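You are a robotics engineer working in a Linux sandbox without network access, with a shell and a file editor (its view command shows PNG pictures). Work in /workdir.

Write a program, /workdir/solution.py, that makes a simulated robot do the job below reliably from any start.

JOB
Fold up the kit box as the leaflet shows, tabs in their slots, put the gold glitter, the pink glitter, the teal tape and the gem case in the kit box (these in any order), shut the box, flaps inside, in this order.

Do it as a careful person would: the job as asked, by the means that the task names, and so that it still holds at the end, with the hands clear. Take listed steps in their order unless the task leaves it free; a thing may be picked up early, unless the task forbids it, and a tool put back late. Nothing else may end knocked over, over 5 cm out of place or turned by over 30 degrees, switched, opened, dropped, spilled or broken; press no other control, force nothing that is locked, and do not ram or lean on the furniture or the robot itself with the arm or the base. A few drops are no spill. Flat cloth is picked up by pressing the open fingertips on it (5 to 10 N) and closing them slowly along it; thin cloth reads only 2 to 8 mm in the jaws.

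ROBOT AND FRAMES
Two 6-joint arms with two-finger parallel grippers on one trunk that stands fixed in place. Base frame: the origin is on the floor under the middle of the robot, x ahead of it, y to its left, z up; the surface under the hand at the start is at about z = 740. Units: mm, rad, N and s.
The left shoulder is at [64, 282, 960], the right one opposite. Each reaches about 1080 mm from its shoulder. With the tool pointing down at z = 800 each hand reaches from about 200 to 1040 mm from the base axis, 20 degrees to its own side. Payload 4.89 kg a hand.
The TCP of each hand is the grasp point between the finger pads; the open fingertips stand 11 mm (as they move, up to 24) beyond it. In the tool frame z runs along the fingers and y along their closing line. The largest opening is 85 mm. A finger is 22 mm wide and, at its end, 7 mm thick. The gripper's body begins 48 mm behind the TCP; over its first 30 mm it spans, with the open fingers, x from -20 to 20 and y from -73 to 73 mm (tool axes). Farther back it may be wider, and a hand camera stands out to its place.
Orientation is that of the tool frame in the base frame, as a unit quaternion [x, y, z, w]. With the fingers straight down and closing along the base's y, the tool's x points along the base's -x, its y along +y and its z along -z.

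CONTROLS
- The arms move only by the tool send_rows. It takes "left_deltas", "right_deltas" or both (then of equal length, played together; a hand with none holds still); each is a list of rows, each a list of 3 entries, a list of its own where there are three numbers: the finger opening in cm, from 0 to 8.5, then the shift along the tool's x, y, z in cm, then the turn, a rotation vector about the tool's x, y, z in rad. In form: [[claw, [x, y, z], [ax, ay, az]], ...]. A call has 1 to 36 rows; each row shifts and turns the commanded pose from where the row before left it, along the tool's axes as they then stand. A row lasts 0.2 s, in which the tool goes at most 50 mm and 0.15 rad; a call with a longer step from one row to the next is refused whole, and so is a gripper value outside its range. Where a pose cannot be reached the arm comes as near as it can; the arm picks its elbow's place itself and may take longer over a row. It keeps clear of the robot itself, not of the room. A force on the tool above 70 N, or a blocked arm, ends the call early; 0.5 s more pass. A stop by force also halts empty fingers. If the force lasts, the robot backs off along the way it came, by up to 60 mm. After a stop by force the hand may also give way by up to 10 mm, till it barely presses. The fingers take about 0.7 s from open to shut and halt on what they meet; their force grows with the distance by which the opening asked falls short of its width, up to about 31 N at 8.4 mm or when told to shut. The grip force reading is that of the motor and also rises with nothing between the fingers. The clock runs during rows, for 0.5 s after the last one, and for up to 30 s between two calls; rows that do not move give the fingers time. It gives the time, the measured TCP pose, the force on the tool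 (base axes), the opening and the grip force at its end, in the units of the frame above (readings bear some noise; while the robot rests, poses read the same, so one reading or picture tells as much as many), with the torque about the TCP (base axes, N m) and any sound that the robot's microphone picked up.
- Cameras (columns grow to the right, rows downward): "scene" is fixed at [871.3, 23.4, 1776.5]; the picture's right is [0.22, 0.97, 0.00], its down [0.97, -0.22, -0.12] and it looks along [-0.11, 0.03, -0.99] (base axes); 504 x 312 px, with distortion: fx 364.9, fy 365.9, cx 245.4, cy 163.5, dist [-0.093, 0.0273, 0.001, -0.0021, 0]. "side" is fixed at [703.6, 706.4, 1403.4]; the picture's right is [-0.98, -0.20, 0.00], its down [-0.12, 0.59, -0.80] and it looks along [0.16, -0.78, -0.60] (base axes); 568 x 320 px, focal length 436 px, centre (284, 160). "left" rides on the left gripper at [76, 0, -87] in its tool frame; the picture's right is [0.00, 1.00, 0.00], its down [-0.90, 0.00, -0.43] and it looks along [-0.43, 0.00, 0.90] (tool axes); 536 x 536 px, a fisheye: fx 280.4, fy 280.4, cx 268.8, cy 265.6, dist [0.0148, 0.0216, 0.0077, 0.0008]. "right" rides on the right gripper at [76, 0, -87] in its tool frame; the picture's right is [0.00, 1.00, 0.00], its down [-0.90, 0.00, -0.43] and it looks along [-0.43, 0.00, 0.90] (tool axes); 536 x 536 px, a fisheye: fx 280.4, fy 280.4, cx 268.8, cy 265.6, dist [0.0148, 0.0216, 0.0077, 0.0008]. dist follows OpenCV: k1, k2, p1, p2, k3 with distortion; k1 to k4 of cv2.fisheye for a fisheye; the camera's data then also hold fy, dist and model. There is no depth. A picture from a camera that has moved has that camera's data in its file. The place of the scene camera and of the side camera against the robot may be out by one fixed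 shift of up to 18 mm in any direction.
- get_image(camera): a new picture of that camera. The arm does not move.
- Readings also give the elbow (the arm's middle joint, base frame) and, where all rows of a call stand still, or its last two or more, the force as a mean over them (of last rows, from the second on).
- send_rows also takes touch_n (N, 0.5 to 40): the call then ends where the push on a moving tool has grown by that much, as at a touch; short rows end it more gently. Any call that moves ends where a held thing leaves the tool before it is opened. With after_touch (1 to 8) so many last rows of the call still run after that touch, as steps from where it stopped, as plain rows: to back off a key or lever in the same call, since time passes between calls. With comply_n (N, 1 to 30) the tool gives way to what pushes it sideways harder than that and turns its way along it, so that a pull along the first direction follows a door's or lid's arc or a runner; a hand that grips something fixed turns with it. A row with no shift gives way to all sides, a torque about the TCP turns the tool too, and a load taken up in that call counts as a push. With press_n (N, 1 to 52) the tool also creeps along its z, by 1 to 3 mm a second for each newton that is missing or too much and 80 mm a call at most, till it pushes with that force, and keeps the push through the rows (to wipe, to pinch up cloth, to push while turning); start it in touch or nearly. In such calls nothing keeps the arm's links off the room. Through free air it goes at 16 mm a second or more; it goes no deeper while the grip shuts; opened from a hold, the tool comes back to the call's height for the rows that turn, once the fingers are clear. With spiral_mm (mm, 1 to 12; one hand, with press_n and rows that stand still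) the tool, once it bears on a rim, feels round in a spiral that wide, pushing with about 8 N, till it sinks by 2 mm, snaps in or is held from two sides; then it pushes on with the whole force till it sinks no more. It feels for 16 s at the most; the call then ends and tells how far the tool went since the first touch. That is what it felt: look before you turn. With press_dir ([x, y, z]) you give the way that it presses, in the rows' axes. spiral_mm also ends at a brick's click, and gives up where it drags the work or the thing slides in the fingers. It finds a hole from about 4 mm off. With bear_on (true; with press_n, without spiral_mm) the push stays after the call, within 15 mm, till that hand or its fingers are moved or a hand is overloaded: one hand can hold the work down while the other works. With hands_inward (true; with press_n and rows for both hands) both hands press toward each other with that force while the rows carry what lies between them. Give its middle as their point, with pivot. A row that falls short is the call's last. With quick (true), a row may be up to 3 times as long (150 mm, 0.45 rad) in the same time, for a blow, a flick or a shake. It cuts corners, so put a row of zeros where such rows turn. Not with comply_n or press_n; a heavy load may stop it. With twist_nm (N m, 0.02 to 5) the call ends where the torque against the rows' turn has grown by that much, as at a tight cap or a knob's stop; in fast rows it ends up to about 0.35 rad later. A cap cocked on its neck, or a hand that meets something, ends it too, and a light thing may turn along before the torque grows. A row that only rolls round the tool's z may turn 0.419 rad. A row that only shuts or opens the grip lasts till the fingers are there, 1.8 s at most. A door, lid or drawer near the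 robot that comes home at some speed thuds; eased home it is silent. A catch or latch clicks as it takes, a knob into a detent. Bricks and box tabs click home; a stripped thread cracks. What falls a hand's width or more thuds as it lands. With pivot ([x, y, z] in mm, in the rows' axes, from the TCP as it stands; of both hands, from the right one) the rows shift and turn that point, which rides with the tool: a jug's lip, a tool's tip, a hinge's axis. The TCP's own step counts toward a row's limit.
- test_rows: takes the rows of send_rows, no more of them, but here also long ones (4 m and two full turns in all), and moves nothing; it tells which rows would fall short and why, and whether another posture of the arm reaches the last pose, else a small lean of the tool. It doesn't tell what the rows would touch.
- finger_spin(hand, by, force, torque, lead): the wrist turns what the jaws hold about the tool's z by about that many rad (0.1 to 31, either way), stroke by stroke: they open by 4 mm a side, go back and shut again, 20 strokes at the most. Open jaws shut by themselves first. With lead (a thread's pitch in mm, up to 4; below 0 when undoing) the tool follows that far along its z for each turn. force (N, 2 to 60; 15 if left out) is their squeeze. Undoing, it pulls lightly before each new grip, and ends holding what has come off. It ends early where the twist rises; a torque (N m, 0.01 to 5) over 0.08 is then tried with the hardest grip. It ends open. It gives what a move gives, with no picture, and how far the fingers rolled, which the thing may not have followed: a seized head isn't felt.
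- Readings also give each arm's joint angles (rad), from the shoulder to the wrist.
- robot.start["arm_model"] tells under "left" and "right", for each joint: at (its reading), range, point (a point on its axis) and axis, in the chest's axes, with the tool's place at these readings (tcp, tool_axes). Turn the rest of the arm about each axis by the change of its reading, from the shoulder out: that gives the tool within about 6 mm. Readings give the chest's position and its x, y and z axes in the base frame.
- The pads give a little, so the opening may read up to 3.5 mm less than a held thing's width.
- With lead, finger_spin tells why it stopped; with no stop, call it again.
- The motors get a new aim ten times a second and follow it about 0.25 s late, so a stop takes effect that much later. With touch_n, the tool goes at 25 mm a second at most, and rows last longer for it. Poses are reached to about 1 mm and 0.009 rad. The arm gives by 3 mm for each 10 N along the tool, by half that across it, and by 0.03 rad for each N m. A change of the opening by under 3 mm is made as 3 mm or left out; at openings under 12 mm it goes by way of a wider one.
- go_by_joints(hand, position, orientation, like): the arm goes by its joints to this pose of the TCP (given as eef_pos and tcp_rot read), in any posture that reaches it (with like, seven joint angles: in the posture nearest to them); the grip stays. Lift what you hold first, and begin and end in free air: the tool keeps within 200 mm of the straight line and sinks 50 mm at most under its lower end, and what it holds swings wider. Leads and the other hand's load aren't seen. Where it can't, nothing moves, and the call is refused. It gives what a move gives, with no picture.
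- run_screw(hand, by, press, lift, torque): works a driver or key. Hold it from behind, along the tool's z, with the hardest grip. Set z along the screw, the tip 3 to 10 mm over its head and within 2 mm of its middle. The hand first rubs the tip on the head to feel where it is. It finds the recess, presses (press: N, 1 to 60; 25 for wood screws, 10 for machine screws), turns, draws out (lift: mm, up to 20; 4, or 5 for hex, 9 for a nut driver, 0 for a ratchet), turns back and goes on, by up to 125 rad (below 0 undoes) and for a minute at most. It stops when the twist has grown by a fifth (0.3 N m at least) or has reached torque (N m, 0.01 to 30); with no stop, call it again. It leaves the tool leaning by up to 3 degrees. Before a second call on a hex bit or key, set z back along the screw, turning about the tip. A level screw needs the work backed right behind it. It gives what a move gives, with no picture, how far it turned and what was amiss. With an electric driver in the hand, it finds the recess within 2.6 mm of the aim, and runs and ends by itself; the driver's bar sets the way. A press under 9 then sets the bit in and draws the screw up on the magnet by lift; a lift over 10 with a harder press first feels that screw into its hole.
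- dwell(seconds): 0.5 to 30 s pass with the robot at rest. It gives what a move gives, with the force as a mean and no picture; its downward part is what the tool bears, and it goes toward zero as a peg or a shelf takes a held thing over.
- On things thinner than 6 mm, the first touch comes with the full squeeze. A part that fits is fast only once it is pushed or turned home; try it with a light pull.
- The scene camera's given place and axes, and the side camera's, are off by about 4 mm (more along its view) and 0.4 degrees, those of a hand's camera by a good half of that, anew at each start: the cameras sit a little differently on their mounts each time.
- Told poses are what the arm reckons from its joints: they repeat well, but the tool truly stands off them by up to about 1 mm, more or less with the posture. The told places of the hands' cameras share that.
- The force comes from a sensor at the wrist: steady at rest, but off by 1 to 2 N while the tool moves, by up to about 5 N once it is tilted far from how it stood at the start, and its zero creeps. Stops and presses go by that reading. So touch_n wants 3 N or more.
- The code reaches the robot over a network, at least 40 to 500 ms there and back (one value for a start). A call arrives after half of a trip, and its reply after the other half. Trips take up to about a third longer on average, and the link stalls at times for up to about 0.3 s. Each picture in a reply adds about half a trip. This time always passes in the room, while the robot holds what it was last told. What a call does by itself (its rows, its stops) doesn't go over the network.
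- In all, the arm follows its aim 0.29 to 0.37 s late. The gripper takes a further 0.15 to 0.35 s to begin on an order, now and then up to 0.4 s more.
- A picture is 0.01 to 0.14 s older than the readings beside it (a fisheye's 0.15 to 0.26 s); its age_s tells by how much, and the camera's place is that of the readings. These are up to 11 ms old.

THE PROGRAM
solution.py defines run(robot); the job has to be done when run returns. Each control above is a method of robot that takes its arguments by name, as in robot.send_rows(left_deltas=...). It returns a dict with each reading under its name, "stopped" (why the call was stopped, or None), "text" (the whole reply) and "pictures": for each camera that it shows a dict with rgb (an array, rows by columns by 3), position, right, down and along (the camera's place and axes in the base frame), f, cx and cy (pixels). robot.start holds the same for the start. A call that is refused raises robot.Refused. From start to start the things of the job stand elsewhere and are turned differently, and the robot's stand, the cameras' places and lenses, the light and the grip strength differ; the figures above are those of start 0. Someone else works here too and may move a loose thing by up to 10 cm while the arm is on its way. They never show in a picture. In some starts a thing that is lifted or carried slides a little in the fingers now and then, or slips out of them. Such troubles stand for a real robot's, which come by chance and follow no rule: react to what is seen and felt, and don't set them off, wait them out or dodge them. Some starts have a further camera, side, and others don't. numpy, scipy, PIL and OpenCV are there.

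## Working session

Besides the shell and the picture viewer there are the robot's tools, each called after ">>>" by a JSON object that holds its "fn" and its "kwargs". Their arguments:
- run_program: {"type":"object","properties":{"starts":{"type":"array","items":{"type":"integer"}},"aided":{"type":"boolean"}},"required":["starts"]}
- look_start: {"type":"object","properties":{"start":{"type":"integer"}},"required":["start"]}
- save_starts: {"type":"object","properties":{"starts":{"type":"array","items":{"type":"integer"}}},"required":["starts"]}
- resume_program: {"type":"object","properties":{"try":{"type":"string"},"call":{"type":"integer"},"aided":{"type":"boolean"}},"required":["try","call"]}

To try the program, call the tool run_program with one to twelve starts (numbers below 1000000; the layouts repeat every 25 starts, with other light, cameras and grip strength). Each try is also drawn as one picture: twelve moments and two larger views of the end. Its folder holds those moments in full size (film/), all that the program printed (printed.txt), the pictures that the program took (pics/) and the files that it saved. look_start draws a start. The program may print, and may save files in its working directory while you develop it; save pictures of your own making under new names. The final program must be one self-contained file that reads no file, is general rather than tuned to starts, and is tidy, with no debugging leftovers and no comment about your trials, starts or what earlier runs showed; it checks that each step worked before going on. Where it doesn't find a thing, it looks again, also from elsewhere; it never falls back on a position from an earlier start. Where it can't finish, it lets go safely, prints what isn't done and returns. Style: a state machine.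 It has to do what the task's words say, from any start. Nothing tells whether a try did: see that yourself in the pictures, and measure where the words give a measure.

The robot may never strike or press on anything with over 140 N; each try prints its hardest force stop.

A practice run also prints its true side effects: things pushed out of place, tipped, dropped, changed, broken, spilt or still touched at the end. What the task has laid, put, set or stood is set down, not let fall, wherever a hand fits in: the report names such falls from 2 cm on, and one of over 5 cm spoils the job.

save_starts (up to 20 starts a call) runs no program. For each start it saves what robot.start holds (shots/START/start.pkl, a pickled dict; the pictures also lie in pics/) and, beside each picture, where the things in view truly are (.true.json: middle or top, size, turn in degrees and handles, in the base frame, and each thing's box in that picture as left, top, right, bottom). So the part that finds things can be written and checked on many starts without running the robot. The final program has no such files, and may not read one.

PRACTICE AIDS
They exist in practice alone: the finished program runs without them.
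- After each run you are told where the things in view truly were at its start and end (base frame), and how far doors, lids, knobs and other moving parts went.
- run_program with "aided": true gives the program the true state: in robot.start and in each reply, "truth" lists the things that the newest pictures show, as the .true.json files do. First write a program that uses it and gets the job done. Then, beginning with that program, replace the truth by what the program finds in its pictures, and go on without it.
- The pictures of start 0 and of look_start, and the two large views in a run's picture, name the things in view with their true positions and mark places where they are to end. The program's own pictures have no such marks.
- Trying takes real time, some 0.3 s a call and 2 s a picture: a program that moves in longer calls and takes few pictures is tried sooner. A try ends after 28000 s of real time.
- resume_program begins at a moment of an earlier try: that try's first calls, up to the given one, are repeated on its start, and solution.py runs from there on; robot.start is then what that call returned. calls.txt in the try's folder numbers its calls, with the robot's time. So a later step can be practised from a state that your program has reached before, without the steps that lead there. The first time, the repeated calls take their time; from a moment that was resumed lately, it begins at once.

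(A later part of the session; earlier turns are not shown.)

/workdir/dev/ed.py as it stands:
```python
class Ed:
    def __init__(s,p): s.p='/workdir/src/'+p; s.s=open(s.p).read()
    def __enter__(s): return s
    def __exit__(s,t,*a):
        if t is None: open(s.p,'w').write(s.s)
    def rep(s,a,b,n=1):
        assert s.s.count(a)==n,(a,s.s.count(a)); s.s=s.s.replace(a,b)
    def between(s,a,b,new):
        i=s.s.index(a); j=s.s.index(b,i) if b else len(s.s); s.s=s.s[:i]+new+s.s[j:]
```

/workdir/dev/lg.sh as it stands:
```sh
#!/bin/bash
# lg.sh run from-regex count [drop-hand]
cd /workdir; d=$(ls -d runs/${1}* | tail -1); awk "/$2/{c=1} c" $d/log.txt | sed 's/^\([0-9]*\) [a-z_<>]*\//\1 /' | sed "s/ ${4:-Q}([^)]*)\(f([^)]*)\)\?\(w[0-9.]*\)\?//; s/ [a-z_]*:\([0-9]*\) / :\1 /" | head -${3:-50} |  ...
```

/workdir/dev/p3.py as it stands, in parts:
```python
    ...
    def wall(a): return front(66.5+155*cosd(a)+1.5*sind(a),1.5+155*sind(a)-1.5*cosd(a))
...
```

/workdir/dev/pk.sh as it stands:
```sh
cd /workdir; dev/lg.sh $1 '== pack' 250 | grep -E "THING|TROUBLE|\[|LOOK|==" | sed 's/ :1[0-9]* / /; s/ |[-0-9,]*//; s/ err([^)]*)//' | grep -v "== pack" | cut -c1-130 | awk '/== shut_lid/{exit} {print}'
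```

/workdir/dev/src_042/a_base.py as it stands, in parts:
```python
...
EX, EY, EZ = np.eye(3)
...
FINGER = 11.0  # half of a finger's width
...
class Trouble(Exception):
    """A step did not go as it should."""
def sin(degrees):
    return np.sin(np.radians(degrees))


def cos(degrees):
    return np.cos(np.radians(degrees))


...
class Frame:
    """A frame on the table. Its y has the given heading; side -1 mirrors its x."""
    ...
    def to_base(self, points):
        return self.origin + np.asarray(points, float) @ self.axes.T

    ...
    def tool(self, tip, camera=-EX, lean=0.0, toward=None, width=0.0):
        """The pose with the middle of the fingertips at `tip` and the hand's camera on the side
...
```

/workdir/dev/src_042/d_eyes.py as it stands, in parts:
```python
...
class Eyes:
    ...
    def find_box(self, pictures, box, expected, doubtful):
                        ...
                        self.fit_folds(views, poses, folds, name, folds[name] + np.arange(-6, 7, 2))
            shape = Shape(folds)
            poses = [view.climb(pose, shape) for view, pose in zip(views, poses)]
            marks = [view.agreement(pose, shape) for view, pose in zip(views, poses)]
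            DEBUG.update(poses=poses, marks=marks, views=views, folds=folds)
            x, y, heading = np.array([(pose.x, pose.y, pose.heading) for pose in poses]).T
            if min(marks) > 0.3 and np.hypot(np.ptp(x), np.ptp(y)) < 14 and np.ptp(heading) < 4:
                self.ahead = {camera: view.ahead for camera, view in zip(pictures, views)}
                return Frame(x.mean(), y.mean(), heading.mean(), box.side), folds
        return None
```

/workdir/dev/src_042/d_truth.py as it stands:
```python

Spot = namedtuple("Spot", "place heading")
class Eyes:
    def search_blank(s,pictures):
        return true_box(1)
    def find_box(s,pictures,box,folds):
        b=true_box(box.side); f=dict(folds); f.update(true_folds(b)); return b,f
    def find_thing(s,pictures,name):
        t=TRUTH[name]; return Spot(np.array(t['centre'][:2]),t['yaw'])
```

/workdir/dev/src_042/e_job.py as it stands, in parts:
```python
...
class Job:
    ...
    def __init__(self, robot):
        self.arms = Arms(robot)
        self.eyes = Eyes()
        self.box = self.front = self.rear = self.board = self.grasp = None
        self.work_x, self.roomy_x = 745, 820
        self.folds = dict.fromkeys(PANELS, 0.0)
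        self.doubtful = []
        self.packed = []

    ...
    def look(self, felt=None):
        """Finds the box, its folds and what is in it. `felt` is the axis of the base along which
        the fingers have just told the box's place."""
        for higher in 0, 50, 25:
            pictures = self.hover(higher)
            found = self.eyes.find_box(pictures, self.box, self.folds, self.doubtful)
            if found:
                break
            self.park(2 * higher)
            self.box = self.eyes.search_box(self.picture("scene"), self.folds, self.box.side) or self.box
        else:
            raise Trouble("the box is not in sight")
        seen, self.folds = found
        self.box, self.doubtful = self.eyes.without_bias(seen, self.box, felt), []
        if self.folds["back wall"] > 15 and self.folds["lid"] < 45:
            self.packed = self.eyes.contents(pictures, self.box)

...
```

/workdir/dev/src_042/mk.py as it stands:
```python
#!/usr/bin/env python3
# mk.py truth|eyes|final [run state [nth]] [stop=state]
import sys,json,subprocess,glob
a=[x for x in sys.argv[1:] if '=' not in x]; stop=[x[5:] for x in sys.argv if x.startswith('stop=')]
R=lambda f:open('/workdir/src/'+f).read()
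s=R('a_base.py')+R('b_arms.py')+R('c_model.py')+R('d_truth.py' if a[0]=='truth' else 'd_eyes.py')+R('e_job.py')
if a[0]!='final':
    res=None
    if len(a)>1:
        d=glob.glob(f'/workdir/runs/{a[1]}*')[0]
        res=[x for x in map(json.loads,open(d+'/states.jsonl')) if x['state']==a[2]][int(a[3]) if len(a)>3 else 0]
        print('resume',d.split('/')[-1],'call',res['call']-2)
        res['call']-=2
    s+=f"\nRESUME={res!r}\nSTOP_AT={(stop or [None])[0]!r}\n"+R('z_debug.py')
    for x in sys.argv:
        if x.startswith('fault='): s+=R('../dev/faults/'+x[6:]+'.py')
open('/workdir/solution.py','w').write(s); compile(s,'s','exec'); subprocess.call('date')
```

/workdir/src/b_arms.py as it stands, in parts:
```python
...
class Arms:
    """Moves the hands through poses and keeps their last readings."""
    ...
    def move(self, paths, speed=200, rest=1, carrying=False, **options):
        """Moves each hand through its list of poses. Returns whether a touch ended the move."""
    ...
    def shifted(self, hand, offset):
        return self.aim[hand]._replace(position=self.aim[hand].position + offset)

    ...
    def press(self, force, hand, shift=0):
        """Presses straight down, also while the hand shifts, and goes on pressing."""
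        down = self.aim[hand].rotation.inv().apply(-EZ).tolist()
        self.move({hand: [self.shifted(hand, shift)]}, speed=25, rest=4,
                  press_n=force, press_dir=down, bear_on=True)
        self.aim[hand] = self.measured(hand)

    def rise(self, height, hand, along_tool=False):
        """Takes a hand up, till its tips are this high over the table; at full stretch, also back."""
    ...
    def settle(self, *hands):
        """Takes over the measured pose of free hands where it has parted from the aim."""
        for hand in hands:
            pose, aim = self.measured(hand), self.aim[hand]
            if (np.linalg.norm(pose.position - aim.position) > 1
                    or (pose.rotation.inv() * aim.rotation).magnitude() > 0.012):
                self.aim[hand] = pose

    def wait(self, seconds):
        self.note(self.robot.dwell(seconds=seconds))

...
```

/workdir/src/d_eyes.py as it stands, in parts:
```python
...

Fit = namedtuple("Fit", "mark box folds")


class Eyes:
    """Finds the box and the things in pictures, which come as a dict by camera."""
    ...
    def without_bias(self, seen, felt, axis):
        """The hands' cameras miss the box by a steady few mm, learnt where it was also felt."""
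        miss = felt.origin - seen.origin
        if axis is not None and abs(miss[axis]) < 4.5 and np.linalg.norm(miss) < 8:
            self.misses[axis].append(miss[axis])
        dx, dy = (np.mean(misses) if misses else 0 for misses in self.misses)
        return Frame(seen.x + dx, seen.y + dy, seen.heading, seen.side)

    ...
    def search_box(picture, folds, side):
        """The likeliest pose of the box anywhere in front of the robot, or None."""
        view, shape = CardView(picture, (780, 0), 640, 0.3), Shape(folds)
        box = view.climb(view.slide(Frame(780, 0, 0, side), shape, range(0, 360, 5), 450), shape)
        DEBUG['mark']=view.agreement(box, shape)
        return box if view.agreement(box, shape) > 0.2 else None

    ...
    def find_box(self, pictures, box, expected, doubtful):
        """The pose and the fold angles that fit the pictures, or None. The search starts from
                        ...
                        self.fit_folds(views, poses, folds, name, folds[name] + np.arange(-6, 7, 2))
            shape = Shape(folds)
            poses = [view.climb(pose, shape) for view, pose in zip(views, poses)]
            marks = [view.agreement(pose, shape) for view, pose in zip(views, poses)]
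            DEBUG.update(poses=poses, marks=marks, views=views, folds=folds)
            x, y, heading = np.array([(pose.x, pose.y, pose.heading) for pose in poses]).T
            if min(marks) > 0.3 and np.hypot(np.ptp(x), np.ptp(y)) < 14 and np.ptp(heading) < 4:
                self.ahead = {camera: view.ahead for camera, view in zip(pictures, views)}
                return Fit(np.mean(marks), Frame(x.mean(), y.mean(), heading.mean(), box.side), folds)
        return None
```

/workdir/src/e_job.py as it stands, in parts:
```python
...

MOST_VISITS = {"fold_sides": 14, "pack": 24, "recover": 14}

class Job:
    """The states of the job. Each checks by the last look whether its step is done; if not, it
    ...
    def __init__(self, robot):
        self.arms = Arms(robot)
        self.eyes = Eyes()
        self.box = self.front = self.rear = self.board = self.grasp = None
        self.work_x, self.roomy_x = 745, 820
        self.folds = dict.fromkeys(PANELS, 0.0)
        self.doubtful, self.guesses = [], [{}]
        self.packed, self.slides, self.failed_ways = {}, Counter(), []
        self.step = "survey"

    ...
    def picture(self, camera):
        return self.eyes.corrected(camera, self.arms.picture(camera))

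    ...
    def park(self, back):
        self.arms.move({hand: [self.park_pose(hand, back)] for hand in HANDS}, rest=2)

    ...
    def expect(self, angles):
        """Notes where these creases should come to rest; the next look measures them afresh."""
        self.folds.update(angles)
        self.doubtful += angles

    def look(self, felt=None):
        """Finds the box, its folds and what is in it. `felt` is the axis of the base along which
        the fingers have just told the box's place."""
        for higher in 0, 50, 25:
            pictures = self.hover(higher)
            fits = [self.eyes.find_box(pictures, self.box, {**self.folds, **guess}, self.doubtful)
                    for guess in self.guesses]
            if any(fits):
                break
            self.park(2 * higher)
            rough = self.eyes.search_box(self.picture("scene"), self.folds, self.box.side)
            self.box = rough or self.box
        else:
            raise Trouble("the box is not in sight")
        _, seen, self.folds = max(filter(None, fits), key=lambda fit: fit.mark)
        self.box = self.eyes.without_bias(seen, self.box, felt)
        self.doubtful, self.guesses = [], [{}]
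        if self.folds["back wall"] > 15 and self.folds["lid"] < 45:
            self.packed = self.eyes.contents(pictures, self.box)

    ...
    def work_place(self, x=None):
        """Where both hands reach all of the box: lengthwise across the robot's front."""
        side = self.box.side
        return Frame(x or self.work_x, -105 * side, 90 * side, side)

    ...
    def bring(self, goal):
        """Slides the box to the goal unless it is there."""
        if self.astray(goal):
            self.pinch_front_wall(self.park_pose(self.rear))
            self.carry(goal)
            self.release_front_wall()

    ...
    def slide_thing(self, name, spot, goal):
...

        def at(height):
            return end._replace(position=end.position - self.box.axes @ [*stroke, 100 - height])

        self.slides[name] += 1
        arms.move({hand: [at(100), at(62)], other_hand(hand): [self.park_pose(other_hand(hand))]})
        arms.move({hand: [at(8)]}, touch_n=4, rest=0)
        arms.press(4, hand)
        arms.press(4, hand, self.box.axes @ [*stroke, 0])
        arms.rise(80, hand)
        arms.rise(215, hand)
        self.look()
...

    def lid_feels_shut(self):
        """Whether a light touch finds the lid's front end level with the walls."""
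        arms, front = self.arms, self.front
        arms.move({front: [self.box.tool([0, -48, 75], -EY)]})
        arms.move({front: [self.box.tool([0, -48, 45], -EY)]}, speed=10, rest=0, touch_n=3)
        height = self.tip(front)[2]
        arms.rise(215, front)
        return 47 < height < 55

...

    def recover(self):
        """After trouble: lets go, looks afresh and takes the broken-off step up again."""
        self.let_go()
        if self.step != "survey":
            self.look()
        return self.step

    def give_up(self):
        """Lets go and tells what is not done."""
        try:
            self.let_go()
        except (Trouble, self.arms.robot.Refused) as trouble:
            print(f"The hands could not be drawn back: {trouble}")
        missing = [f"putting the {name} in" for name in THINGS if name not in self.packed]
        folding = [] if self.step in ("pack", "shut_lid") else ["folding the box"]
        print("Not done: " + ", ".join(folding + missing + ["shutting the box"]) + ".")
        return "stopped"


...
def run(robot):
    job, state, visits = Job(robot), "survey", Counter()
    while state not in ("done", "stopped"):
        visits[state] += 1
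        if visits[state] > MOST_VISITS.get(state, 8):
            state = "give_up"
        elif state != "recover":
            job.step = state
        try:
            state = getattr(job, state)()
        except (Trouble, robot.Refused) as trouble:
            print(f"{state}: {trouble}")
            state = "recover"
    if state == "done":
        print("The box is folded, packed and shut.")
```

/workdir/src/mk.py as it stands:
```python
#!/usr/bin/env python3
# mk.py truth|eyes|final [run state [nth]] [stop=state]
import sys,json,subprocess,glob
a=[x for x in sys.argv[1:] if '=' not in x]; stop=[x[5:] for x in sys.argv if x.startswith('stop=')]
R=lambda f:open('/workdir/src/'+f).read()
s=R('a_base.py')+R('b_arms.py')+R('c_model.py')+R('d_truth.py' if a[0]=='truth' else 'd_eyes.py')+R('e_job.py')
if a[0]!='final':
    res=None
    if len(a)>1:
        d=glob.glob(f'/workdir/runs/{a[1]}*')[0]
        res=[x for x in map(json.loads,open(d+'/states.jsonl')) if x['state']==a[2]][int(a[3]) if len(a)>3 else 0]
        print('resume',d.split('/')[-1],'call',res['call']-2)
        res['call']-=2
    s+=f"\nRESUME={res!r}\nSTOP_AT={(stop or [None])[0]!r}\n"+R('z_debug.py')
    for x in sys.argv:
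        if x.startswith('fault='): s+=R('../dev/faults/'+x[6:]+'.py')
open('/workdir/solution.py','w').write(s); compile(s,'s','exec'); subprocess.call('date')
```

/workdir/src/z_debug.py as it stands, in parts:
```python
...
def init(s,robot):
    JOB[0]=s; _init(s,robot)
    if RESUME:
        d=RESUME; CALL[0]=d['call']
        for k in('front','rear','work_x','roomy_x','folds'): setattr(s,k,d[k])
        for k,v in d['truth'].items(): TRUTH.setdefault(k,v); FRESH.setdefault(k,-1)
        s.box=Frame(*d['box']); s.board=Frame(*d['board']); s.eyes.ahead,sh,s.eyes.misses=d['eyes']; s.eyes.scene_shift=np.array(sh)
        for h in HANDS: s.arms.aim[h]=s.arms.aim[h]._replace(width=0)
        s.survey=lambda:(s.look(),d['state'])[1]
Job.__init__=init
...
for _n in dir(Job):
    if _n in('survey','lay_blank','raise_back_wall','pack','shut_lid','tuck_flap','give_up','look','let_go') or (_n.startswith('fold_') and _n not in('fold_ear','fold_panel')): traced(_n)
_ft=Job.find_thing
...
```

```bash
cd /workdir; dev/lg.sh 047 '^343' 75 | sed 's/ :1[0-9]* / /; s/ \(gold\|pink\|teal\|gem \)\[[^]]*\]t[0-9]*//g' | cut -c1-150
```

```text
343 L(0,37,115.9)w80.1 |0,-12,-0 FL=48 LID=58 BW=78
344 L(-10,129,214.5) F(-11,-90,214.8) |0,-12,-0 LID=51 BW=52
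LOOK d(-1,-7,0) m0.29 err(-0.6,4.9,0.8) BW60/52 LID42/51 FL55/48 gem  gold pink teal
== shut_lid after call 346 t=821
347 L(-0,236,47.0)w80.8 F(-1,-55,66.1)w39.9 |1,-5,-1
348 F(-1,-54,56.8)f(1,3,9)w40.2 |1,-5,-1
349 L(-0,38,68.8)w80.8 |0,-51,-0 LID=60 BW=64
350 F(-1,-54,47.2)w39.9 |0,-51,-0
351 F(-0,-115,53.4)f(1,2,3)w39.9 |0,-69,0 LID=55 BW=57
352 L(-0,35,64.7)f(1,1,-2)w80.8 |0,-70,0 LID=58 BW=61
353 F(-0,-88,108.0)w39.9 |0,-70,0
354 F(-1,-59,76.7)w39.9 |0,-71,0 FL=71 BW=53
355 L(1,34,63.5)f(1,8,8)w84.0 F(0,-65,59.4)f(4,-4,1)w39.9 |1,-81,0 
356 F(-0,-100,66.5)w39.9 |1,-88,-0 FL=61 LID=63 BW=58
357 L(1,29,53.5)f(-0,7,9)w83.3 |1,-96,-0
358 L(1,29,52.8)f(1,6,7)w82.9 F(-0,-101,67.2)f(1,-2,1)w39.9 |1,-100,-0 gem [-47,6,1
359 L(0,38,117.0)w80.8 |-0,-102,-0 LID=51
360 L(-9,129,215.3) F(-11,-90,214.3) |-0,-102,-0
LOOK d(2,-96,0) m0.23 err(1.0,6.2,0.7) BW84/52 LID8/51 FL18/61 gem  gold pink teal
== shut_lid after call 362 t=882
363 L(-82,549,214.7) F(-0,-62,70.2)w33.9 |-1,-6,-1
364 F(0,-63,24.9)w33.9 |-1,-6,-1
365 F(0,-63,24.0)f(0,1,3)w9.4 |-2,1,0 IW=88
366 F(-1,40,24.1)f(0,0,3)w9.4 |-1,103,-1 BW=51
367 F(-0,-63,25.3)w33.6 |-2,-0,0 WT=91
368 F(-1,-63,64.5)w33.6 |-2,-0,0
369 F(-1,-60,62.5) |-2,-0,0
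370 F(-1,-60,57.6) |-2,-0,0
371 F(-1,-59,51.4)f(-13,-1,43) |-2,-0,0 WT=94
372 :798 L(-91,444,215.6) F(-1,-59,51.3)f(-10,0,44) |-2,-0,0
373 F(-1,-60,58.4) |-2,-0,0
374 F(-1,-60,80.3) |-2,-0,0
375 L(-1,236,46.1)w80.5 F(0,-55,65.8)w39.9 |-2,-0,0
376 F(1,-55,60.2)f(0,2,12)w39.9 |-2,-0,0
377 L(1,44,79.2)f(2,4,2)w84.7 |-1,-15,0 fBE=99 nBE=98 LID=60 BW=64
378 F(0,-56,59.8)w39.9 |-2,-51,0 fBE=91 nBE=91
379 F(-0,-115,66.0)f(1,2,1)w39.9 |-2,-51,0
380 L(-1,35,63.7)w79.1 |-3,-64,0
381 F(-1,-89,108.7)w39.9 |-2,-64,0
382 F(0,-59,77.0)f(-0,-1,2)w39.9 |-2,-65,0 FL=111 LID=63 BW=55
383 L(1,32,63.1)f(2,8,8)w83.3 F(0,-63,58.9)f(1,-2,1)w39.9 |-2,-70,0 gem [-48,10,12]
384 F(-0,-101,66.6)w39.9 |-3,-87,0 FL=63 BW=59
385 L(1,29,54.3)f(-1,10,12)w82.9 |-2,-91,-0
386 L(1,29,53.2)f(1,8,11)w82.9 F(0,-102,67.1)f(1,-2,1)w39.9 |-2,-96,0 gem [-48,11,1
387 L(-0,37,116.2)w80.1 |-3,-99,0 LID=51
388 L(-11,129,215.0) F(-10,-90,215.0) |-3,-99,0
391 L(-90,445,215.7) F(-90,-235,214.7) |-3,-99,0
393 L(110,30,263.6) F(-109,30,264.2) |-16,-2,-90 BW=52
396 L(529,186,214.2) F(-152,185,215.3) |-16,-2,-90
398 L(110,29,240.5) F(-110,30,240.3) |-13,-2,-90
LOOK d(-14,-84,90) m0.34 err(-11.0,14.8,90.0) BW88/52 LID92/51 FL8/63 gem  gold pink teal
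== shut_lid after call 400 t=1010
401 F(0,-48,74.6) |-15,-11,-90 LID=46 BW=42
402 F(0,-47,44.1) |-15,-11,-90
403 F(1,-47,215.9) |-15,-11,-90 FL=55 LID=43
404 L(530,78,215.1) F(1,-62,70.3)w33.9 |-15,-11,-90
405 F(1,-63,25.7)w33.9 |-15,-11,-90
406 F(1,-63,25.0) |-15,-11,-90
!! TROUBLE shut_lid the front wall is not between the fingers
407 F(1,-63,119.8) |-15,-11,-90
408 L(110,32,216.2) F(-110,30,215.0) |-15,-11,-90
LOOK d(1,1,0) m0.34 err(-10.3,15.6,90.0) BW88/42 LID92/43 FL8/55 gem  gold pink teal
== shut_lid after call 410 t=1045
411 F(0,-48,74.5) |-16,-10,-90
412 F(0,-48,43.8) |-16,-10,-90
413 F(0,-48,216.0) |-16,-10,-90
414 L(529,75,214.2)f(1,-2,-0) F(-0,-63,70.3)w33.9 |-16,-10,-90
415 F(0,-63,25.8)w33.9 |-16,-10,-90
416 F(0,-63,25.0) |-16,-10,-90
!! TROUBLE shut_lid the front wall is not between the fingers
417 F(0,-62,120.0) |-16,-10,-90
418 L(110,33,213.9) F(-110,29,215.3) |-16,-10,-90
LOOK d(-0,-0,0) m0.34 err(-10.5,15.1,90.1) BW88/42 LID92/43 FL8/55 gem  gold pink teal
== shut_lid after call 420 t=1074
421 F(-8,-44,83.0) |-15,-10,-90
```

```bash
cd /workdir/src; cat > /tmp/e5.py <<'EOF'
exec(open('/workdir/dev/ed.py').read())
with Ed('d_eyes.py') as e:
    e.rep('''return Fit(np.mean(marks), Frame(x.mean(), y.mean(), heading.mean(), box.side), folds)''','''return Frame(x.mean(), y.mean(), heading.mean(), box.side), folds''')
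    e.rep('''Fit = namedtuple("Fit", "mark box folds")


''','')
with Ed('e_job.py') as e:
    e.rep('''        self.doubtful, self.guesses = [], [{}]
        self.packed''','''        self.doubtful = []
        self.packed''')
    e.between('            fits = [self.eyes.find_box(','        if self.folds["back wall"] > 15 and','''            found = self.eyes.find_box(pictures, self.box, self.folds, self.doubtful)
            if found:
                break
            self.park(2 * higher)
            rough = self.eyes.search_box(self.picture("scene"), self.folds, self.box.side)
            self.box = rough or self.box
        else:
            raise Trouble("the box is not in sight")
        seen, self.folds = found
        self.box, self.doubtful = self.eyes.without_bias(seen, self.box, felt), []
''')
    e.between('    def lid_feels_shut(self):','    def recover(self):','''    def corner_pose(self, y, z, lean=15):
        """The leading corners of the front hand's fingers are at (y, z)."""
        tip = [0, y - FINGER * cos(lean), z - FINGER * sin(lean)]
        return self.box.tool(tip, -EY, lean, width=40)

    def finger_pose(self, y, z):
        """The leading fingertip of the rear hand, which is wide open, is at (y, z)."""
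        reach = WIDE / 2 + 7
        return self.box.tool([0, y + reach * cos(42), z - reach * sin(42)], -EX, 42, EY, WIDE)

    def clamp_pose(self, angle):
        """One finger is on the lid, which stands at this angle, the other behind the back wall."""
        lean = np.degrees(np.arccos((1.8 * cos(angle) - 10.5 * sin(angle) - 1.5) / WIDE)) - angle
        tip = [0, 68.3 - WIDE / 2 * cos(lean), 41 + WIDE / 2 * sin(lean)]
        return self.box.tool(tip, -EX, lean, EY, WIDE)

    def lower_lid(self):
        """While the front hand holds the box, the rear one stands the back wall up, then bends the
        lid over, so that the wings come down inside the ears."""
        arms, front, rear = self.arms, self.front, self.rear

        def on_back(angle):
            return self.finger_pose(66.5 + 155 * cos(angle) + 1.5 * sin(angle),
                                    1.5 + 155 * sin(angle) - 1.5 * cos(angle))

        def on_lid(angle, radius):
            return self.finger_pose(66.5 - radius * sin(angle) + 1.5 * cos(angle),
                                    51.5 + radius * cos(angle) + 1.5 * sin(angle))

        arms.move({front: [self.corner_pose(-70, 100, 45), self.corner_pose(-47.4, 74, 45)],
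                   rear: [self.finger_pose(250, 150), on_back(30)]})
        arms.settle(front, rear)
        arms.press(12, front)
        self.expect({"back wall": 45, "lid": 35})
        arms.move({rear: [on_back(a) for a in (45, 60, 75, 88)]
                   + [on_lid(10, 100), on_lid(25, 95), on_lid(40, 90), self.clamp_pose(54)]},
                  speed=55)
        arms.move({front: [arms.shifted(front, 9 * EZ)]})
        arms.move({front: [arms.shifted(front, self.box.axes @ [0, -60, 5])]})
        arms.settle(front)

    def tuck_flap(self):
        """The front hand bends the flap in behind the front wall while the lid comes down."""
        arms, front, rear = self.arms, self.front, self.rear

        def corners(*way):
            return [self.corner_pose(y, z) for y, z in way]

        arms.move({rear: [self.clamp_pose(62)]}, speed=30)
        arms.move({front: corners((-115, 105), (-105, 114), (-78, 112))})
        arms.move({front: corners((-68, 96), (-62, 88), (-56, 83), (-48, 80))}, speed=30)
        arms.move({rear: [self.clamp_pose(a) for a in (66, 70, 76)],
                   front: corners((-48, 73), (-48, 67), (-52, 62))}, speed=20)
        arms.move({front: corners((-90, 70))}, speed=50)
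        arms.move({rear: [self.clamp_pose(a) for a in (82, 91)]}, speed=20)

    def lid_is_down(self):
        """Whether a light touch finds the lid's front end level with the walls."""
        arms, front = self.arms, self.front

        def at(y, height):
            return self.corner_pose(y, height + 2 * FINGER * sin(35), 35)

        arms.move({front: [at(-100, 80), at(-32, 78)]}, speed=100)
        arms.move({front: [at(-32, 44)]}, speed=12, rest=0, touch_n=3)
        height = self.tip(front)[2] - FINGER * sin(35)
        arms.move({front: [at(-32, 78), at(-130, 80)]}, speed=100)
        return 48 < height < 57

    def shut_lid(self):
        """Shuts the lid and holds it till its creases have settled."""
        arms, rear = self.arms, self.rear
        if self.folds["lid"] > 30:
            return "give_up"  # once the lid is creased, its wings no longer clear the ears
        self.bring(self.work_place())
        self.lower_lid()
        for _ in range(3):
            self.tuck_flap()
            if self.lid_is_down():
                break
        arms.wait(15)
        arms.move({rear: [arms.shifted(rear, self.box.axes @ [0, 10, 70])]}, speed=80)
        arms.move({rear: [self.box.tool([0, 180, 230])]})
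        arms.wait(3)
        shut = self.lid_is_down()
        arms.rise(215, self.front)
        self.park(0)
        return "done" if shut else "give_up"

''')
    e.rep('''MOST_VISITS =''','''WIDE = 80  # the rear hand's opening as it shuts the lid
MOST_VISITS =''')
EOF
python3 /tmp/e5.py; cat > ../dev/faults/flap.py <<'EOF'

# the front hand misses the flap at the first try
_mv=Arms.move; NS=[0]
_sl=Job.tuck_flap
def sl(s):
    NS[0]+=1; return _sl(s)
Job.tuck_flap=sl
def mv(s,paths,speed=200,rest=1,carrying=False,**o):
    j=JOB[0]
    if NS[0]==1 and j.front in paths and speed in(30,20,50):
        paths={**paths,j.front:[s.aim[j.front]._replace(position=j.box.to_base([0,-150,140]))]}
    return _mv(s,paths,speed,rest,carrying,**o)
Arms.move=mv
EOF
./mk.py eyes 042_start45 shut_lid fault=flap
```

```text
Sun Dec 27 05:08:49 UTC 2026
resume 042_start45 call 315
```

>>> {"fn": "resume_program", "kwargs": {"try": "042_start45", "call": 315, "aided": true}}

```text
start 45: the program ran to its end; ended at 881 s after 56 calls; force stops 0; side effects: none; picture: runs/048_start45/film.png
truly, at the start (base frame, mm): kit box middle [771.0, 28.0, 741.0], turned 24.0 degrees; gold glitter middle [987.0, 184.0, 758.0], turned -94.0 degrees; kit box inside top [770.0, 30.0, 743.0], turned 24.0 degrees; pink glitter middle [977.0, 34.0, 758.0], turned -94.0 degrees; teal tape middle [982.0, 109.0, 757.0], turned -94.0 degrees; gem case middle [972.0, -46.0, 757.0], turned -94.0 degrees; kit box left lid wing middle [606.0, 153.0, 741.0], turned to 0.0 degrees (shut 90.0, open 0.0); kit box lid flap middle [666.0, 266.0, 741.0], turned to 0.0 degrees (shut 90.0, open 0.0); kit box lid middle [699.0, 191.0, 741.0], turned to -0.0 degrees (shut 90.0, open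 0.0); kit box left back ear middle [632.0, 67.0, 741.0], turned to 0.0 degrees (shut 90.0, open 0.0); kit box back wall middle [734.0, 112.0, 741.0], turned to -0.0 degrees (shut 90.0, open 0.0); kit box right lid wing middle [790.0, 235.0, 741.0], turned to 0.0 degrees (shut 90.0, open 0.0); kit box left side middle [669.0, -17.0, 741.0], turned to -0.0 degrees (shut 90.0, open 0.0); kit box left front ear middle [707.0, -101.0, 741.0], turned to -0.0 degrees (shut 90.0, open 0.0); kit box right back ear middle [836.0, 157.0, 741.0], turned to 0.0 degrees (shut 90.0, open 0.0); kit box inner wall middle [831.0, -107.0, 741.0], turned to -0.0 degrees (shut 90.0, open 0.0)
truly, at the end (base frame, mm): kit box middle [748.0, -87.0, 741.0], turned 0.0 degrees; gold glitter middle [746.0, -115.0, 753.0], turned 178.0 degrees; kit box inside top [748.0, -85.0, 743.0], turned 0.0 degrees; pink glitter middle [746.0, -61.0, 753.0], turned 179.0 degrees; teal tape middle [797.0, -87.0, 752.0], turned 89.0 degrees; gem case middle [701.0, -86.0, 752.0], turned -90.0 degrees; kit box lid flap middle [747.0, -139.0, 811.0], turned to 90.6 degrees (shut 90.0, open 0.0); kit box wall top middle [747.0, -150.0, 791.0], turned to 91.8 degrees (shut 90.0, open 0.0); kit box front wall middle [747.0, -154.0, 767.0], turned to 89.4 degrees (shut 90.0, open 0.0); kit box inner wall middle [747.0, -146.0, 767.0], turned to 87.4 degrees (shut 90.0, open 0.0); kit box left lid wing middle [666.0, -83.0, 795.0], turned to 90.2 degrees (shut 90.0, open 0.0); kit box lid middle [748.0, -75.0, 811.0], turned to 75.6 degrees (shut 90.0, open 0.0); kit box left side middle [661.0, -87.0, 767.0], turned to 89.7 degrees (shut 90.0, open 0.0); kit box right lid wing middle [829.0, -84.0, 795.0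], turned to 92.8 degrees (shut 90.0, open 0.0); kit box right side middle [834.0, -87.0, 767.0], turned to 89.7 degrees (shut 90.0, open 0.0); kit box left back ear middle [689.0, -23.0, 767.0], turned to 89.3 degrees (shut 90.0, open 0.0)
truly, parts that move: kit box left lid wing turns from 90 (shut) to 0 (open) degrees: 0 at the start, 0 to 90.2 on the way, 90.2 at the end; kit box lid flap turns from 90 (shut) to 0 (open) degrees: 0 at the start, 0 to 107.4 on the way, 90.6 at the end; kit box lid turns from 90 (shut) to 0 (open) degrees: -0 at the start, -0 to 85.9 on the way, 75.6 at the end; kit box left back ear turns from 90 (shut) to 0 (open) degrees: 0 at the start, 0 to 90.8 on the way, 89.3 at the end; kit box back wall turns from 90 (shut) to 0 (open) degrees: -0 at the start, -0 to 90.5 on the way, 85.6 at the end; kit box right lid wing turns from 90 (shut) to 0 (open) degrees: 0 at the start, 0 to 93.9 on the way, 92.8 at the end; kit box left side turns from 90 (shut) to 0 (open) degrees: -0 at the start, -0 to 89.8 on the way, 89.7 at the end; kit box left front ear turns from 90 (shut) to 0 (open) degrees: -0 at the start, -0 to -0 on the way, -0 at the end
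Not done: folding the box, shutting the box.
```

```bash
cd /workdir; dev/lg.sh 048 '^336' 75 | sed 's/ :1[0-9]* / /; s/ \(gold\|pink\|teal\|gem \)\[[^]]*\]t[0-9]*//g' | cut -c1-150
```

```text
336 L(-0,35,64.3)w80.5 |0,-3,0 LID=60
337 F(-1,-88,109.0)w39.9 |0,-4,0
338 F(-1,-143,118.6)w39.9 |0,-4,0
339 L(-0,31,56.4)w80.1 F(-0,-144,118.7)w39.9 |0,-7,0 LID=73
340 F(-0,-144,118.7)w39.9 |0,-8,0
341 L(1,27,50.4)f(1,1,6)w81.5 |0,-9,0 LID=85
342 L(1,28,50.3)f(0,0,7)w81.5 F(-1,-41,84.5)w39.9 |0,-9,0 FL=35
343 F(-1,-41,65.7)f(1,1,2)w39.9 |0,-9,0 FL=30 TOUCH
344 F(1,-139,86.5)w39.9 |0,-9,0 FL=35
== tuck_flap after call 344 t=807
345 L(1,35,66.9)w80.1 |0,-9,0 FL=48 LID=65 BW=83
346 F(0,-87,109.4)w39.9 |0,-10,0
347 F(0,-58,77.5)f(0,-1,2)w39.9 |0,-4,0 FL=107
348 L(1,31,61.8)f(2,4,2)w80.8 F(0,-62,58.9)w39.9 |0,-3,0 LID=75
349 F(1,-100,67.6)w39.9 |0,-4,0 FL=91
350 L(2,25,61.9)f(1,-3,18)w83.3 |0,-4,0
351 L(3,32,60.7)f(0,13,18)w82.2 F(1,-46,88.3)f(1,-14,8)w41.3 |1,4,0
352 F(1,-45,88.7)f(1,-2,4)w39.9 |1,4,0 TOUCH
353 F(-0,-139,85.5)f(1,2,1)w39.9 |2,4,0
== tuck_flap after call 353 t=826
354 L(3,38,77.0)f(1,2,-0)w79.4 |1,3,0
355 F(0,-88,108.7)w39.9 |2,2,0
356 F(0,-59,77.0)f(0,-3,2)w39.9 |2,3,0
357 L(3,34,69.1)w79.4 F(-0,-63,58.6)w39.9 |2,5,0
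358 F(-0,-100,66.2)w39.9 |2,4,0
359 L(4,29,66.3)f(1,-1,10)w84.0 |2,4,0
360 L(5,32,63.7)f(1,4,6)w82.2 F(1,-43,84.9)f(1,-6,4)w40.2 |2,12,0
361 F(0,-42,85.3)f(1,-3,2)w39.9 |2,12,0 TOUCH
362 F(-0,-138,85.8)w39.9 |3,12,0
363 L(5,32,64.3)f(1,2,3)w82.2 F(-0,-138,85.7)w39.9 |3,12,0
364 L(5,42,132.5)w79.4 |2,11,0
365 L(4,184,245.9) |2,11,0
366 L(4,184,245.6) F(-1,-137,85.7)w39.9 |2,11,0
367 F(-0,-40,83.8)w39.9 |3,17,0
368 F(-0,-40,82.9)w39.9 |3,18,0 TOUCH
369 F(1,-138,87.3)f(2,1,1)w39.9 |3,18,0
370 F(0,-138,214.7)w39.9 |3,18,0
371 L(-86,450,227.2) F(-89,-236,214.6) |3,18,0
== give_up after call 371 t=881
== end 880.7
```

```bash
cd /workdir/src; cat > /tmp/e6.py <<'EOF'
exec(open('/workdir/dev/ed.py').read())
with Ed('e_job.py') as e:
    e.rep('''(66, 70, 76)],
                   front: corners((-48, 73), (-48, 67), (-52, 62))}, speed=20)''','''(66, 70, 76, 81)],
                   front: corners((-48, 73), (-48, 67), (-51, 62), (-55, 61))}, speed=20)''')
    e.rep('''[self.clamp_pose(a) for a in (82, 91)]''','''[self.clamp_pose(a) for a in (86, 91)]''')
    e.between('        def at(y, height):\n            return self.corner_pose','    def shut_lid(self):','''        def at(height):
            return self.corner_pose(-26 - 0.7 * (height - 53), height + 2 * FINGER * sin(35), 35)

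        arms.move({front: [at(130), at(100)]})
        arms.move({front: [at(44)]}, rest=0, touch_n=3)
        height = self.tip(front)[2] - FINGER * sin(35)
        arms.move({front: [at(130)]})
        return 48 < height < 57

''')
    e.rep('''corners((-115, 105), (-105, 114), (-78, 112))''','''corners((-110, 114), (-78, 112))''')
    e.rep('''arms.move({front: [arms.shifted(front, self.box.axes @ [0, -60, 5])]})
        arms.settle(front)''','''arms.move({front: [arms.shifted(front, self.box.axes @ [0, -60, 5])]})
        arms.settle(front)''')
with Ed('z_debug.py') as e:
    e.rep("""s.survey=lambda:(s.look(),d['state'])[1]""","""s.survey=lambda:(s.look(),d['state'])[1]""")
    e.rep("'tuck_flap','give_up',","'give_up',")
EOF
python3 /tmp/e6.py; cat > ../dev/faults/flap.py <<'EOF'

# the front hand misses the flap at the first try, and lets it go too early at the second
_mv=Arms.move; NS=[0]
_sl=Job.tuck_flap
def sl(s):
    NS[0]+=1; return _sl(s)
Job.tuck_flap=sl
def mv(s,paths,speed=200,rest=1,carrying=False,**o):
    j=JOB[0]
    if NS[0]==1 and j.front in paths and speed in(30,20,50):
        paths={**paths,j.front:[s.aim[j.front]._replace(position=j.box.to_base([0,-150,140]))]}
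    if NS[0]==2 and len(paths)==2 and speed==20:
        paths={h:p[:2] for h,p in paths.items()}
    return _mv(s,paths,speed,rest,carrying,**o)
Arms.move=mv
EOF
./mk.py eyes 042_start45 shut_lid fault=flap
```

```text
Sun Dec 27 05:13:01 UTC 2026
resume 042_start45 call 315
```

>>> {"fn": "resume_program", "kwargs": {"try": "042_start45", "call": 315, "aided": true}}

```text
start 45: the program ran to its end; ended at 879 s after 56 calls; force stops 0; side effects: none; picture: runs/049_start45/film.png
truly, at the start (base frame, mm): kit box middle [771.0, 28.0, 741.0], turned 24.0 degrees; gold glitter middle [987.0, 184.0, 758.0], turned -94.0 degrees; kit box inside top [770.0, 30.0, 743.0], turned 24.0 degrees; pink glitter middle [977.0, 34.0, 758.0], turned -94.0 degrees; teal tape middle [982.0, 109.0, 757.0], turned -94.0 degrees; gem case middle [972.0, -46.0, 757.0], turned -94.0 degrees; kit box left lid wing middle [606.0, 153.0, 741.0], turned to 0.0 degrees (shut 90.0, open 0.0); kit box lid flap middle [666.0, 266.0, 741.0], turned to 0.0 degrees (shut 90.0, open 0.0); kit box lid middle [699.0, 191.0, 741.0], turned to -0.0 degrees (shut 90.0, open 0.0); kit box left back ear middle [632.0, 67.0, 741.0], turned to 0.0 degrees (shut 90.0, open 0.0); kit box back wall middle [734.0, 112.0, 741.0], turned to -0.0 degrees (shut 90.0, open 0.0); kit box right lid wing middle [790.0, 235.0, 741.0], turned to 0.0 degrees (shut 90.0, open 0.0); kit box left side middle [669.0, -17.0, 741.0], turned to -0.0 degrees (shut 90.0, open 0.0); kit box left front ear middle [707.0, -101.0, 741.0], turned to -0.0 degrees (shut 90.0, open 0.0); kit box right back ear middle [836.0, 157.0, 741.0], turned to 0.0 degrees (shut 90.0, open 0.0); kit box inner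 wall middle [831.0, -107.0, 741.0], turned to -0.0 degrees (shut 90.0, open 0.0)
truly, at the end (base frame, mm): kit box middle [746.0, -107.0, 741.0], turned 0.0 degrees; gold glitter middle [745.0, -135.0, 753.0], turned 178.0 degrees; kit box inside top [746.0, -105.0, 743.0], turned 0.0 degrees; pink glitter middle [744.0, -80.0, 753.0], turned 179.0 degrees; teal tape middle [795.0, -107.0, 752.0], turned 89.0 degrees; gem case middle [699.0, -105.0, 752.0], turned -90.0 degrees; kit box wall top middle [746.0, -171.0, 791.0], turned to 91.9 degrees (shut 90.0, open 0.0); kit box front wall middle [746.0, -174.0, 767.0], turned to 89.4 degrees (shut 90.0, open 0.0); kit box inner wall middle [746.0, -167.0, 767.0], turned to 87.3 degrees (shut 90.0, open 0.0); kit box lid flap middle [746.0, -162.0, 764.0], turned to 84.3 degrees (shut 90.0, open 0.0); kit box left side middle [660.0, -107.0, 767.0], turned to 89.8 degrees (shut 90.0, open 0.0); kit box left lid wing middle [664.0, -102.0, 769.0], turned to 90.2 degrees (shut 90.0, open 0.0); kit box lid middle [746.0, -100.0, 788.0], turned to 95.4 degrees (shut 90.0, open 0.0); kit box right lid wing middle [827.0, -102.0, 769.0], turned to 92.8 degrees (shut 90.0, open 0.0); kit box right side middle [833.0, -107.0, 767.0], turned to 89.8 degrees (shut 90.0, open 0.0); kit box left back ear middle [688.0, -44.0, 767.0], turned to 89.5 degrees (shut 90.0, open 0.0)
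truly, parts that move: kit box left lid wing turns from 90 (shut) to 0 (open) degrees: 0 at the start, 0 to 90.2 on the way, 90.2 at the end; kit box lid flap turns from 90 (shut) to 0 (open) degrees: 0 at the start, 0 to 112.1 on the way, 84.3 at the end; kit box lid turns from 90 (shut) to 0 (open) degrees: -0 at the start, -0 to 95.4 on the way, 95.4 at the end; kit box left back ear turns from 90 (shut) to 0 (open) degrees: 0 at the start, 0 to 90.8 on the way, 89.5 at the end; kit box back wall turns from 90 (shut) to 0 (open) degrees: -0 at the start, -0 to 90.5 on the way, 87.7 at the end; kit box right lid wing turns from 90 (shut) to 0 (open) degrees: 0 at the start, 0 to 93.9 on the way, 92.8 at the end; kit box left side turns from 90 (shut) to 0 (open) degrees: -0 at the start, -0 to 89.8 on the way, 89.8 at the end; kit box left front ear turns from 90 (shut) to 0 (open) degrees: -0 at the start, -0 to -0 on the way, -0 at the end
Not done: folding the box, shutting the box.
```

```bash
cd /workdir; dev/lg.sh 049 '^336' 75 | sed 's/ :1[0-9]* / /; s/ \(gold\|pink\|teal\|gem \)\[[^]]*\]t[0-9]*//g' | cut -c1-150
```

```text
336 L(-0,35,64.2)w80.5 |1,-3,0 LID=60
337 F(-0,-89,109.5)w39.9 |1,-3,0
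338 F(-1,-144,117.8)w39.9 |1,-3,0
339 L(0,30,53.0)w80.1 F(-1,-144,117.9)w39.9 |1,-8,0 LID=79
340 F(-1,-144,117.9)w39.9 |1,-8,0
341 L(1,28,50.9)f(0,1,6)w81.5 |1,-8,0 LID=85
342 L(1,28,50.7)f(1,1,6)w81.5 F(-0,-68,106.3)w39.9 |1,-8,0 FL=36
343 F(0,-40,65.7)f(1,1,2)w39.9 |1,-8,0 FL=29 TOUCH
344 F(-1,-88,136.1)w39.9 |1,-8,0
345 L(0,35,67.5)f(1,1,-2)w80.1 |1,-9,0 FL=36 LID=65 BW=83
346 F(-0,-88,108.9)f(1,-3,0)w39.9 |1,-8,0 FL=44
347 F(-0,-58,75.9)f(2,-3,-2)w39.9 |2,-6,0 FL=106
348 L(1,33,64.8)f(2,2,2)w81.2 F(-0,-58,64.3)w39.9 |2,-4,0 FL=112 L
349 F(0,-99,67.7)w39.9 |2,-4,0 FL=58
350 L(2,28,51.7)f(2,1,4)w80.8 |2,-4,0 FL=38 LID=86 BW=90
351 F(-0,-67,106.6)w39.9 |1,-4,0
352 F(0,-39,66.8)f(1,2,2)w39.9 |1,-4,0 FL=29 TOUCH
353 F(-0,-89,136.5)w39.9 |1,-4,0
354 L(1,35,68.7)f(1,1,-2)w80.1 |1,-6,0 FL=40 LID=65 BW=83
355 F(-0,-88,108.5)w39.9 |1,-6,0
356 F(-0,-59,77.2)f(0,-2,2)w39.9 |1,-4,0 FL=105
357 L(2,30,60.0)f(2,3,3)w80.8 F(-0,-66,57.5)w39.9 |2,-2,0 FL=98 LID=79 BW=86
358 F(-0,-100,66.8)w39.9 |1,-3,0 FL=93
359 L(1,28,51.6)w80.1 |1,-4,0 FL=90 LID=89
360 F(-1,-68,105.8)w39.9 |1,-4,0
361 F(-1,-31,53.4)f(1,1,2)w39.9 |1,-2,0 FL=84 LID=95 TOUCH
362 F(0,-90,136.5)w39.9 |1,-3,0
363 L(1,28,51.6)w80.1 F(0,-90,136.3)w39.9 |1,-3,0
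364 L(1,39,121.1)w80.1 |1,-3,0
365 L(0,181,232.7) |1,-3,0
366 L(0,181,232.8) F(0,-90,136.3)w39.9 |1,-3,0
367 F(-0,-68,106.4)w39.9 |1,-3,0
368 F(0,-31,53.4)f(1,1,2)w39.9 |1,-2,0 TOUCH
369 F(-1,-89,135.8)w39.9 |1,-2,0
370 F(-1,-89,215.1)w39.9 |1,-2,0
371 L(-89,447,212.1) F(-91,-235,215.0) |1,-2,0
== give_up after call 371 t=879
== end 879.3
```

```bash
cd /workdir; for d in runs/042* runs/044* runs/045*; do grep LOOK $d/log.txt | tail -1 | cut -c1-80; done; grep -ho " m0\.[0-9]* err" runs/042*/log.txt | sort | uniq -c | head -5; cd src; cat > /tmp/e7.py <<'EOF'
exec(open('/workdir/dev/ed.py').read())
with Ed('e_job.py') as e:
    e.between('    def lid_is_down(self):','    def recover(self):','''    def level_lid(self):
        """Presses the lid's front end level with the walls. It resists if the flap is not in."""
        arms, front = self.arms, self.front

        def at(height):
            return self.corner_pose(-26 - 0.7 * (height - 53), height + 2 * FINGER * sin(35), 35)

        arms.move({front: [at(130), at(100)]})
        resisted = arms.move({front: [at(54)]}, touch_n=3)
        height = self.tip(front)[2] - FINGER * sin(35)
        arms.move({front: [at(130)]})
        return not resisted or height < 56.5

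    def shut_lid(self):
        """Shuts the lid and holds it till its creases have settled."""
        arms, rear = self.arms, self.rear
        if self.folds["back wall"] + self.folds["lid"] > 170 and self.folds["flap"] > 70:
            return "done"
        if self.folds["lid"] > 30:
            return "give_up"  # the wings of a creased lid no longer clear the ears
        self.bring(self.work_place())
        self.lower_lid()
        for _ in range(4):
            self.tuck_flap()
            if self.level_lid():
                break
        else:
            raise Trouble("the flap does not go in")
        self.expect({"back wall": 88, "lid": 92, "flap": 88})
        arms.wait(15)
        arms.move({rear: [arms.shifted(rear, self.box.axes @ [0, 10, 70])]}, speed=80)
        self.look()
        return "shut_lid"

''')
    e.rep('''        folding = [] if self.step in ("pack", "shut_lid") else ["folding the box"]''','''        folding = [] if self.step in ("pack", "shut_lid") else ["folding the box"]''')
    e.rep('''        elif state != "recover":
''','''        elif state not in ("recover", "give_up"):
''')
EOF
python3 /tmp/e7.py; ./mk.py eyes 042_start45 shut_lid fault=flap
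```

```text
LOOK d(1,6,0) m0.35 err(-0.8,1.7,0.0) BW88/88 LID92/94 FL96/86 gem  gold pink te
LOOK d(2,-4,0) m0.49 err(0.6,-1.4,0.2) BW88/88 LID92/92 FL88/87 gem  gold pink t
LOOK d(3,-3,-0) m0.45 err(1.2,-0.1,-0.2) BW88/88 LID92/93 FL88/87 gem  gold pink
LOOK d(4,-8,-0) m0.52 err(-0.7,-4.9,-0.1) BW88/88 LID92/93 FL88/87 gem  gold pin
LOOK d(2,-3,0) m0.60 err(-0.2,-0.1,0.0) BW88/88 LID92/92 FL88/87 gem  gold pink 
LOOK d(2,-3,0) m0.60 err(1.3,-1.0,0.1) BW88/88 LID92/93 FL94/87 gem  gold pink t
LOOK d(1,-4,0) m0.59 err(0.4,-0.3,0.2) BW88/88 LID92/93 FL88/87 gem  gold pink t
LOOK d(-1,-3,0) m0.58 err(0.5,-0.1,0.2) BW88/88 LID92/93 FL90/87 gem  gold pink 
LOOK d(1,-3,-1) m0.63 err(-0.2,-0.3,-0.6) BW88/88 LID92/92 FL90/87 gem  gold pin
LOOK d(-0,-2,-0) m0.55 err(-0.4,0.0,-0.2) BW88/88 LID92/93 FL88/87 gem  gold pin
LOOK d(1,-2,0) m0.54 err(-0.1,-0.5,0.0) BW88/88 LID92/93 FL88/87 gem  gold pink 
LOOK d(0,-3,-0) m0.58 err(-0.9,-0.5,-0.4) BW88/88 LID92/92 FL88/87 gem  gold pin
      2  m0.35 err
      3  m0.37 err
      1  m0.39 err
      1  m0.43 err
      2  m0.45 err
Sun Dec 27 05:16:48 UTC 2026
resume 042_start45 call 315
```

>>> {"fn": "resume_program", "kwargs": {"try": "042_start45", "call": 315, "aided": true}}

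```text
start 45: the program ran to its end; ended at 866 s after 52 calls; force stops 0; side effects: none; picture: runs/050_start45/film.png
truly, at the start (base frame, mm): kit box middle [771.0, 28.0, 741.0], turned 24.0 degrees; gold glitter middle [987.0, 184.0, 758.0], turned -94.0 degrees; kit box inside top [770.0, 30.0, 743.0], turned 24.0 degrees; pink glitter middle [977.0, 34.0, 758.0], turned -94.0 degrees; teal tape middle [982.0, 109.0, 757.0], turned -94.0 degrees; gem case middle [972.0, -46.0, 757.0], turned -94.0 degrees; kit box left lid wing middle [606.0, 153.0, 741.0], turned to 0.0 degrees (shut 90.0, open 0.0); kit box lid flap middle [666.0, 266.0, 741.0], turned to 0.0 degrees (shut 90.0, open 0.0); kit box lid middle [699.0, 191.0, 741.0], turned to -0.0 degrees (shut 90.0, open 0.0); kit box left back ear middle [632.0, 67.0, 741.0], turned to 0.0 degrees (shut 90.0, open 0.0); kit box back wall middle [734.0, 112.0, 741.0], turned to -0.0 degrees (shut 90.0, open 0.0); kit box right lid wing middle [790.0, 235.0, 741.0], turned to 0.0 degrees (shut 90.0, open 0.0); kit box left side middle [669.0, -17.0, 741.0], turned to -0.0 degrees (shut 90.0, open 0.0); kit box left front ear middle [707.0, -101.0, 741.0], turned to -0.0 degrees (shut 90.0, open 0.0); kit box right back ear middle [836.0, 157.0, 741.0], turned to 0.0 degrees (shut 90.0, open 0.0); kit box inner wall middle [831.0, -107.0, 741.0], turned to -0.0 degrees (shut 90.0, open 0.0)
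truly, at the end (base frame, mm): kit box middle [745.0, -110.0, 741.0], turned 0.0 degrees; kit box wall top middle [745.0, -173.0, 791.0], turned to 92.3 degrees (shut 90.0, open 0.0); kit box lid middle [745.0, -102.0, 792.0], turned to 92.0 degrees (shut 90.0, open 0.0); kit box lid flap middle [745.0, -165.0, 772.0], turned to 87.6 degrees (shut 90.0, open 0.0); kit box front wall middle [745.0, -176.0, 767.0], turned to 89.4 degrees (shut 90.0, open 0.0); kit box inner wall middle [745.0, -169.0, 767.0], turned to 86.9 degrees (shut 90.0, open 0.0); kit box left front ear middle [688.0, -173.0, 767.0], turned to 89.6 degrees (shut 90.0, open 0.0); kit box back wall middle [745.0, -42.0, 767.0], turned to 87.4 degrees (shut 90.0, open 0.0); kit box left back ear middle [687.0, -46.0, 767.0], turned to 89.4 degrees (shut 90.0, open 0.0); kit box left lid wing middle [663.0, -106.0, 774.0], turned to 90.2 degrees (shut 90.0, open 0.0); kit box left side middle [659.0, -110.0, 767.0], turned to 89.7 degrees (shut 90.0, open 0.0); kit box right lid wing middle [826.0, -106.0, 774.0], turned to 92.9 degrees (shut 90.0, open 0.0); kit box right side middle [832.0, -110.0, 767.0], turned to 89.7 degrees (shut 90.0, open 0.0); goods board middle [979.0, 69.0, 744.0], turned -94.0 degrees; red t-shirt middle [1128.0, -237.0, 772.0], its own corners (two of the hem, then the upper outer ends) [[1041.0, -246.0, 741.0], [1113.0, -230.0, 741.0], [1175.0, -333.0, 741.0], [1071.0, -160.0, 741.0]], the middle of its top edge [1216.0, -260.0, 742.0], 21% lying open
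truly, parts that move: kit box left lid wing turns from 90 (shut) to 0 (open) degrees: 0 at the start, 0 to 90.2 on the way, 90.2 at the end; kit box lid flap turns from 90 (shut) to 0 (open) degrees: 0 at the start, 0 to 119.8 on the way, 87.6 at the end; kit box lid turns from 90 (shut) to 0 (open) degrees: -0 at the start, -0 to 92 on the way, 92 at the end; kit box left back ear turns from 90 (shut) to 0 (open) degrees: 0 at the start, 0 to 90.8 on the way, 89.4 at the end; kit box back wall turns from 90 (shut) to 0 (open) degrees: -0 at the start, -0 to 90.5 on the way, 87.4 at the end; kit box right lid wing turns from 90 (shut) to 0 (open) degrees: 0 at the start, 0 to 93.9 on the way, 92.9 at the end; kit box left side turns from 90 (shut) to 0 (open) degrees: -0 at the start, -0 to 89.8 on the way, 89.7 at the end; kit box left front ear turns from 90 (shut) to 0 (open) degrees: -0 at the start, -0 to 89.6 on the way, 89.6 at the end
The box is folded, packed and shut.
```

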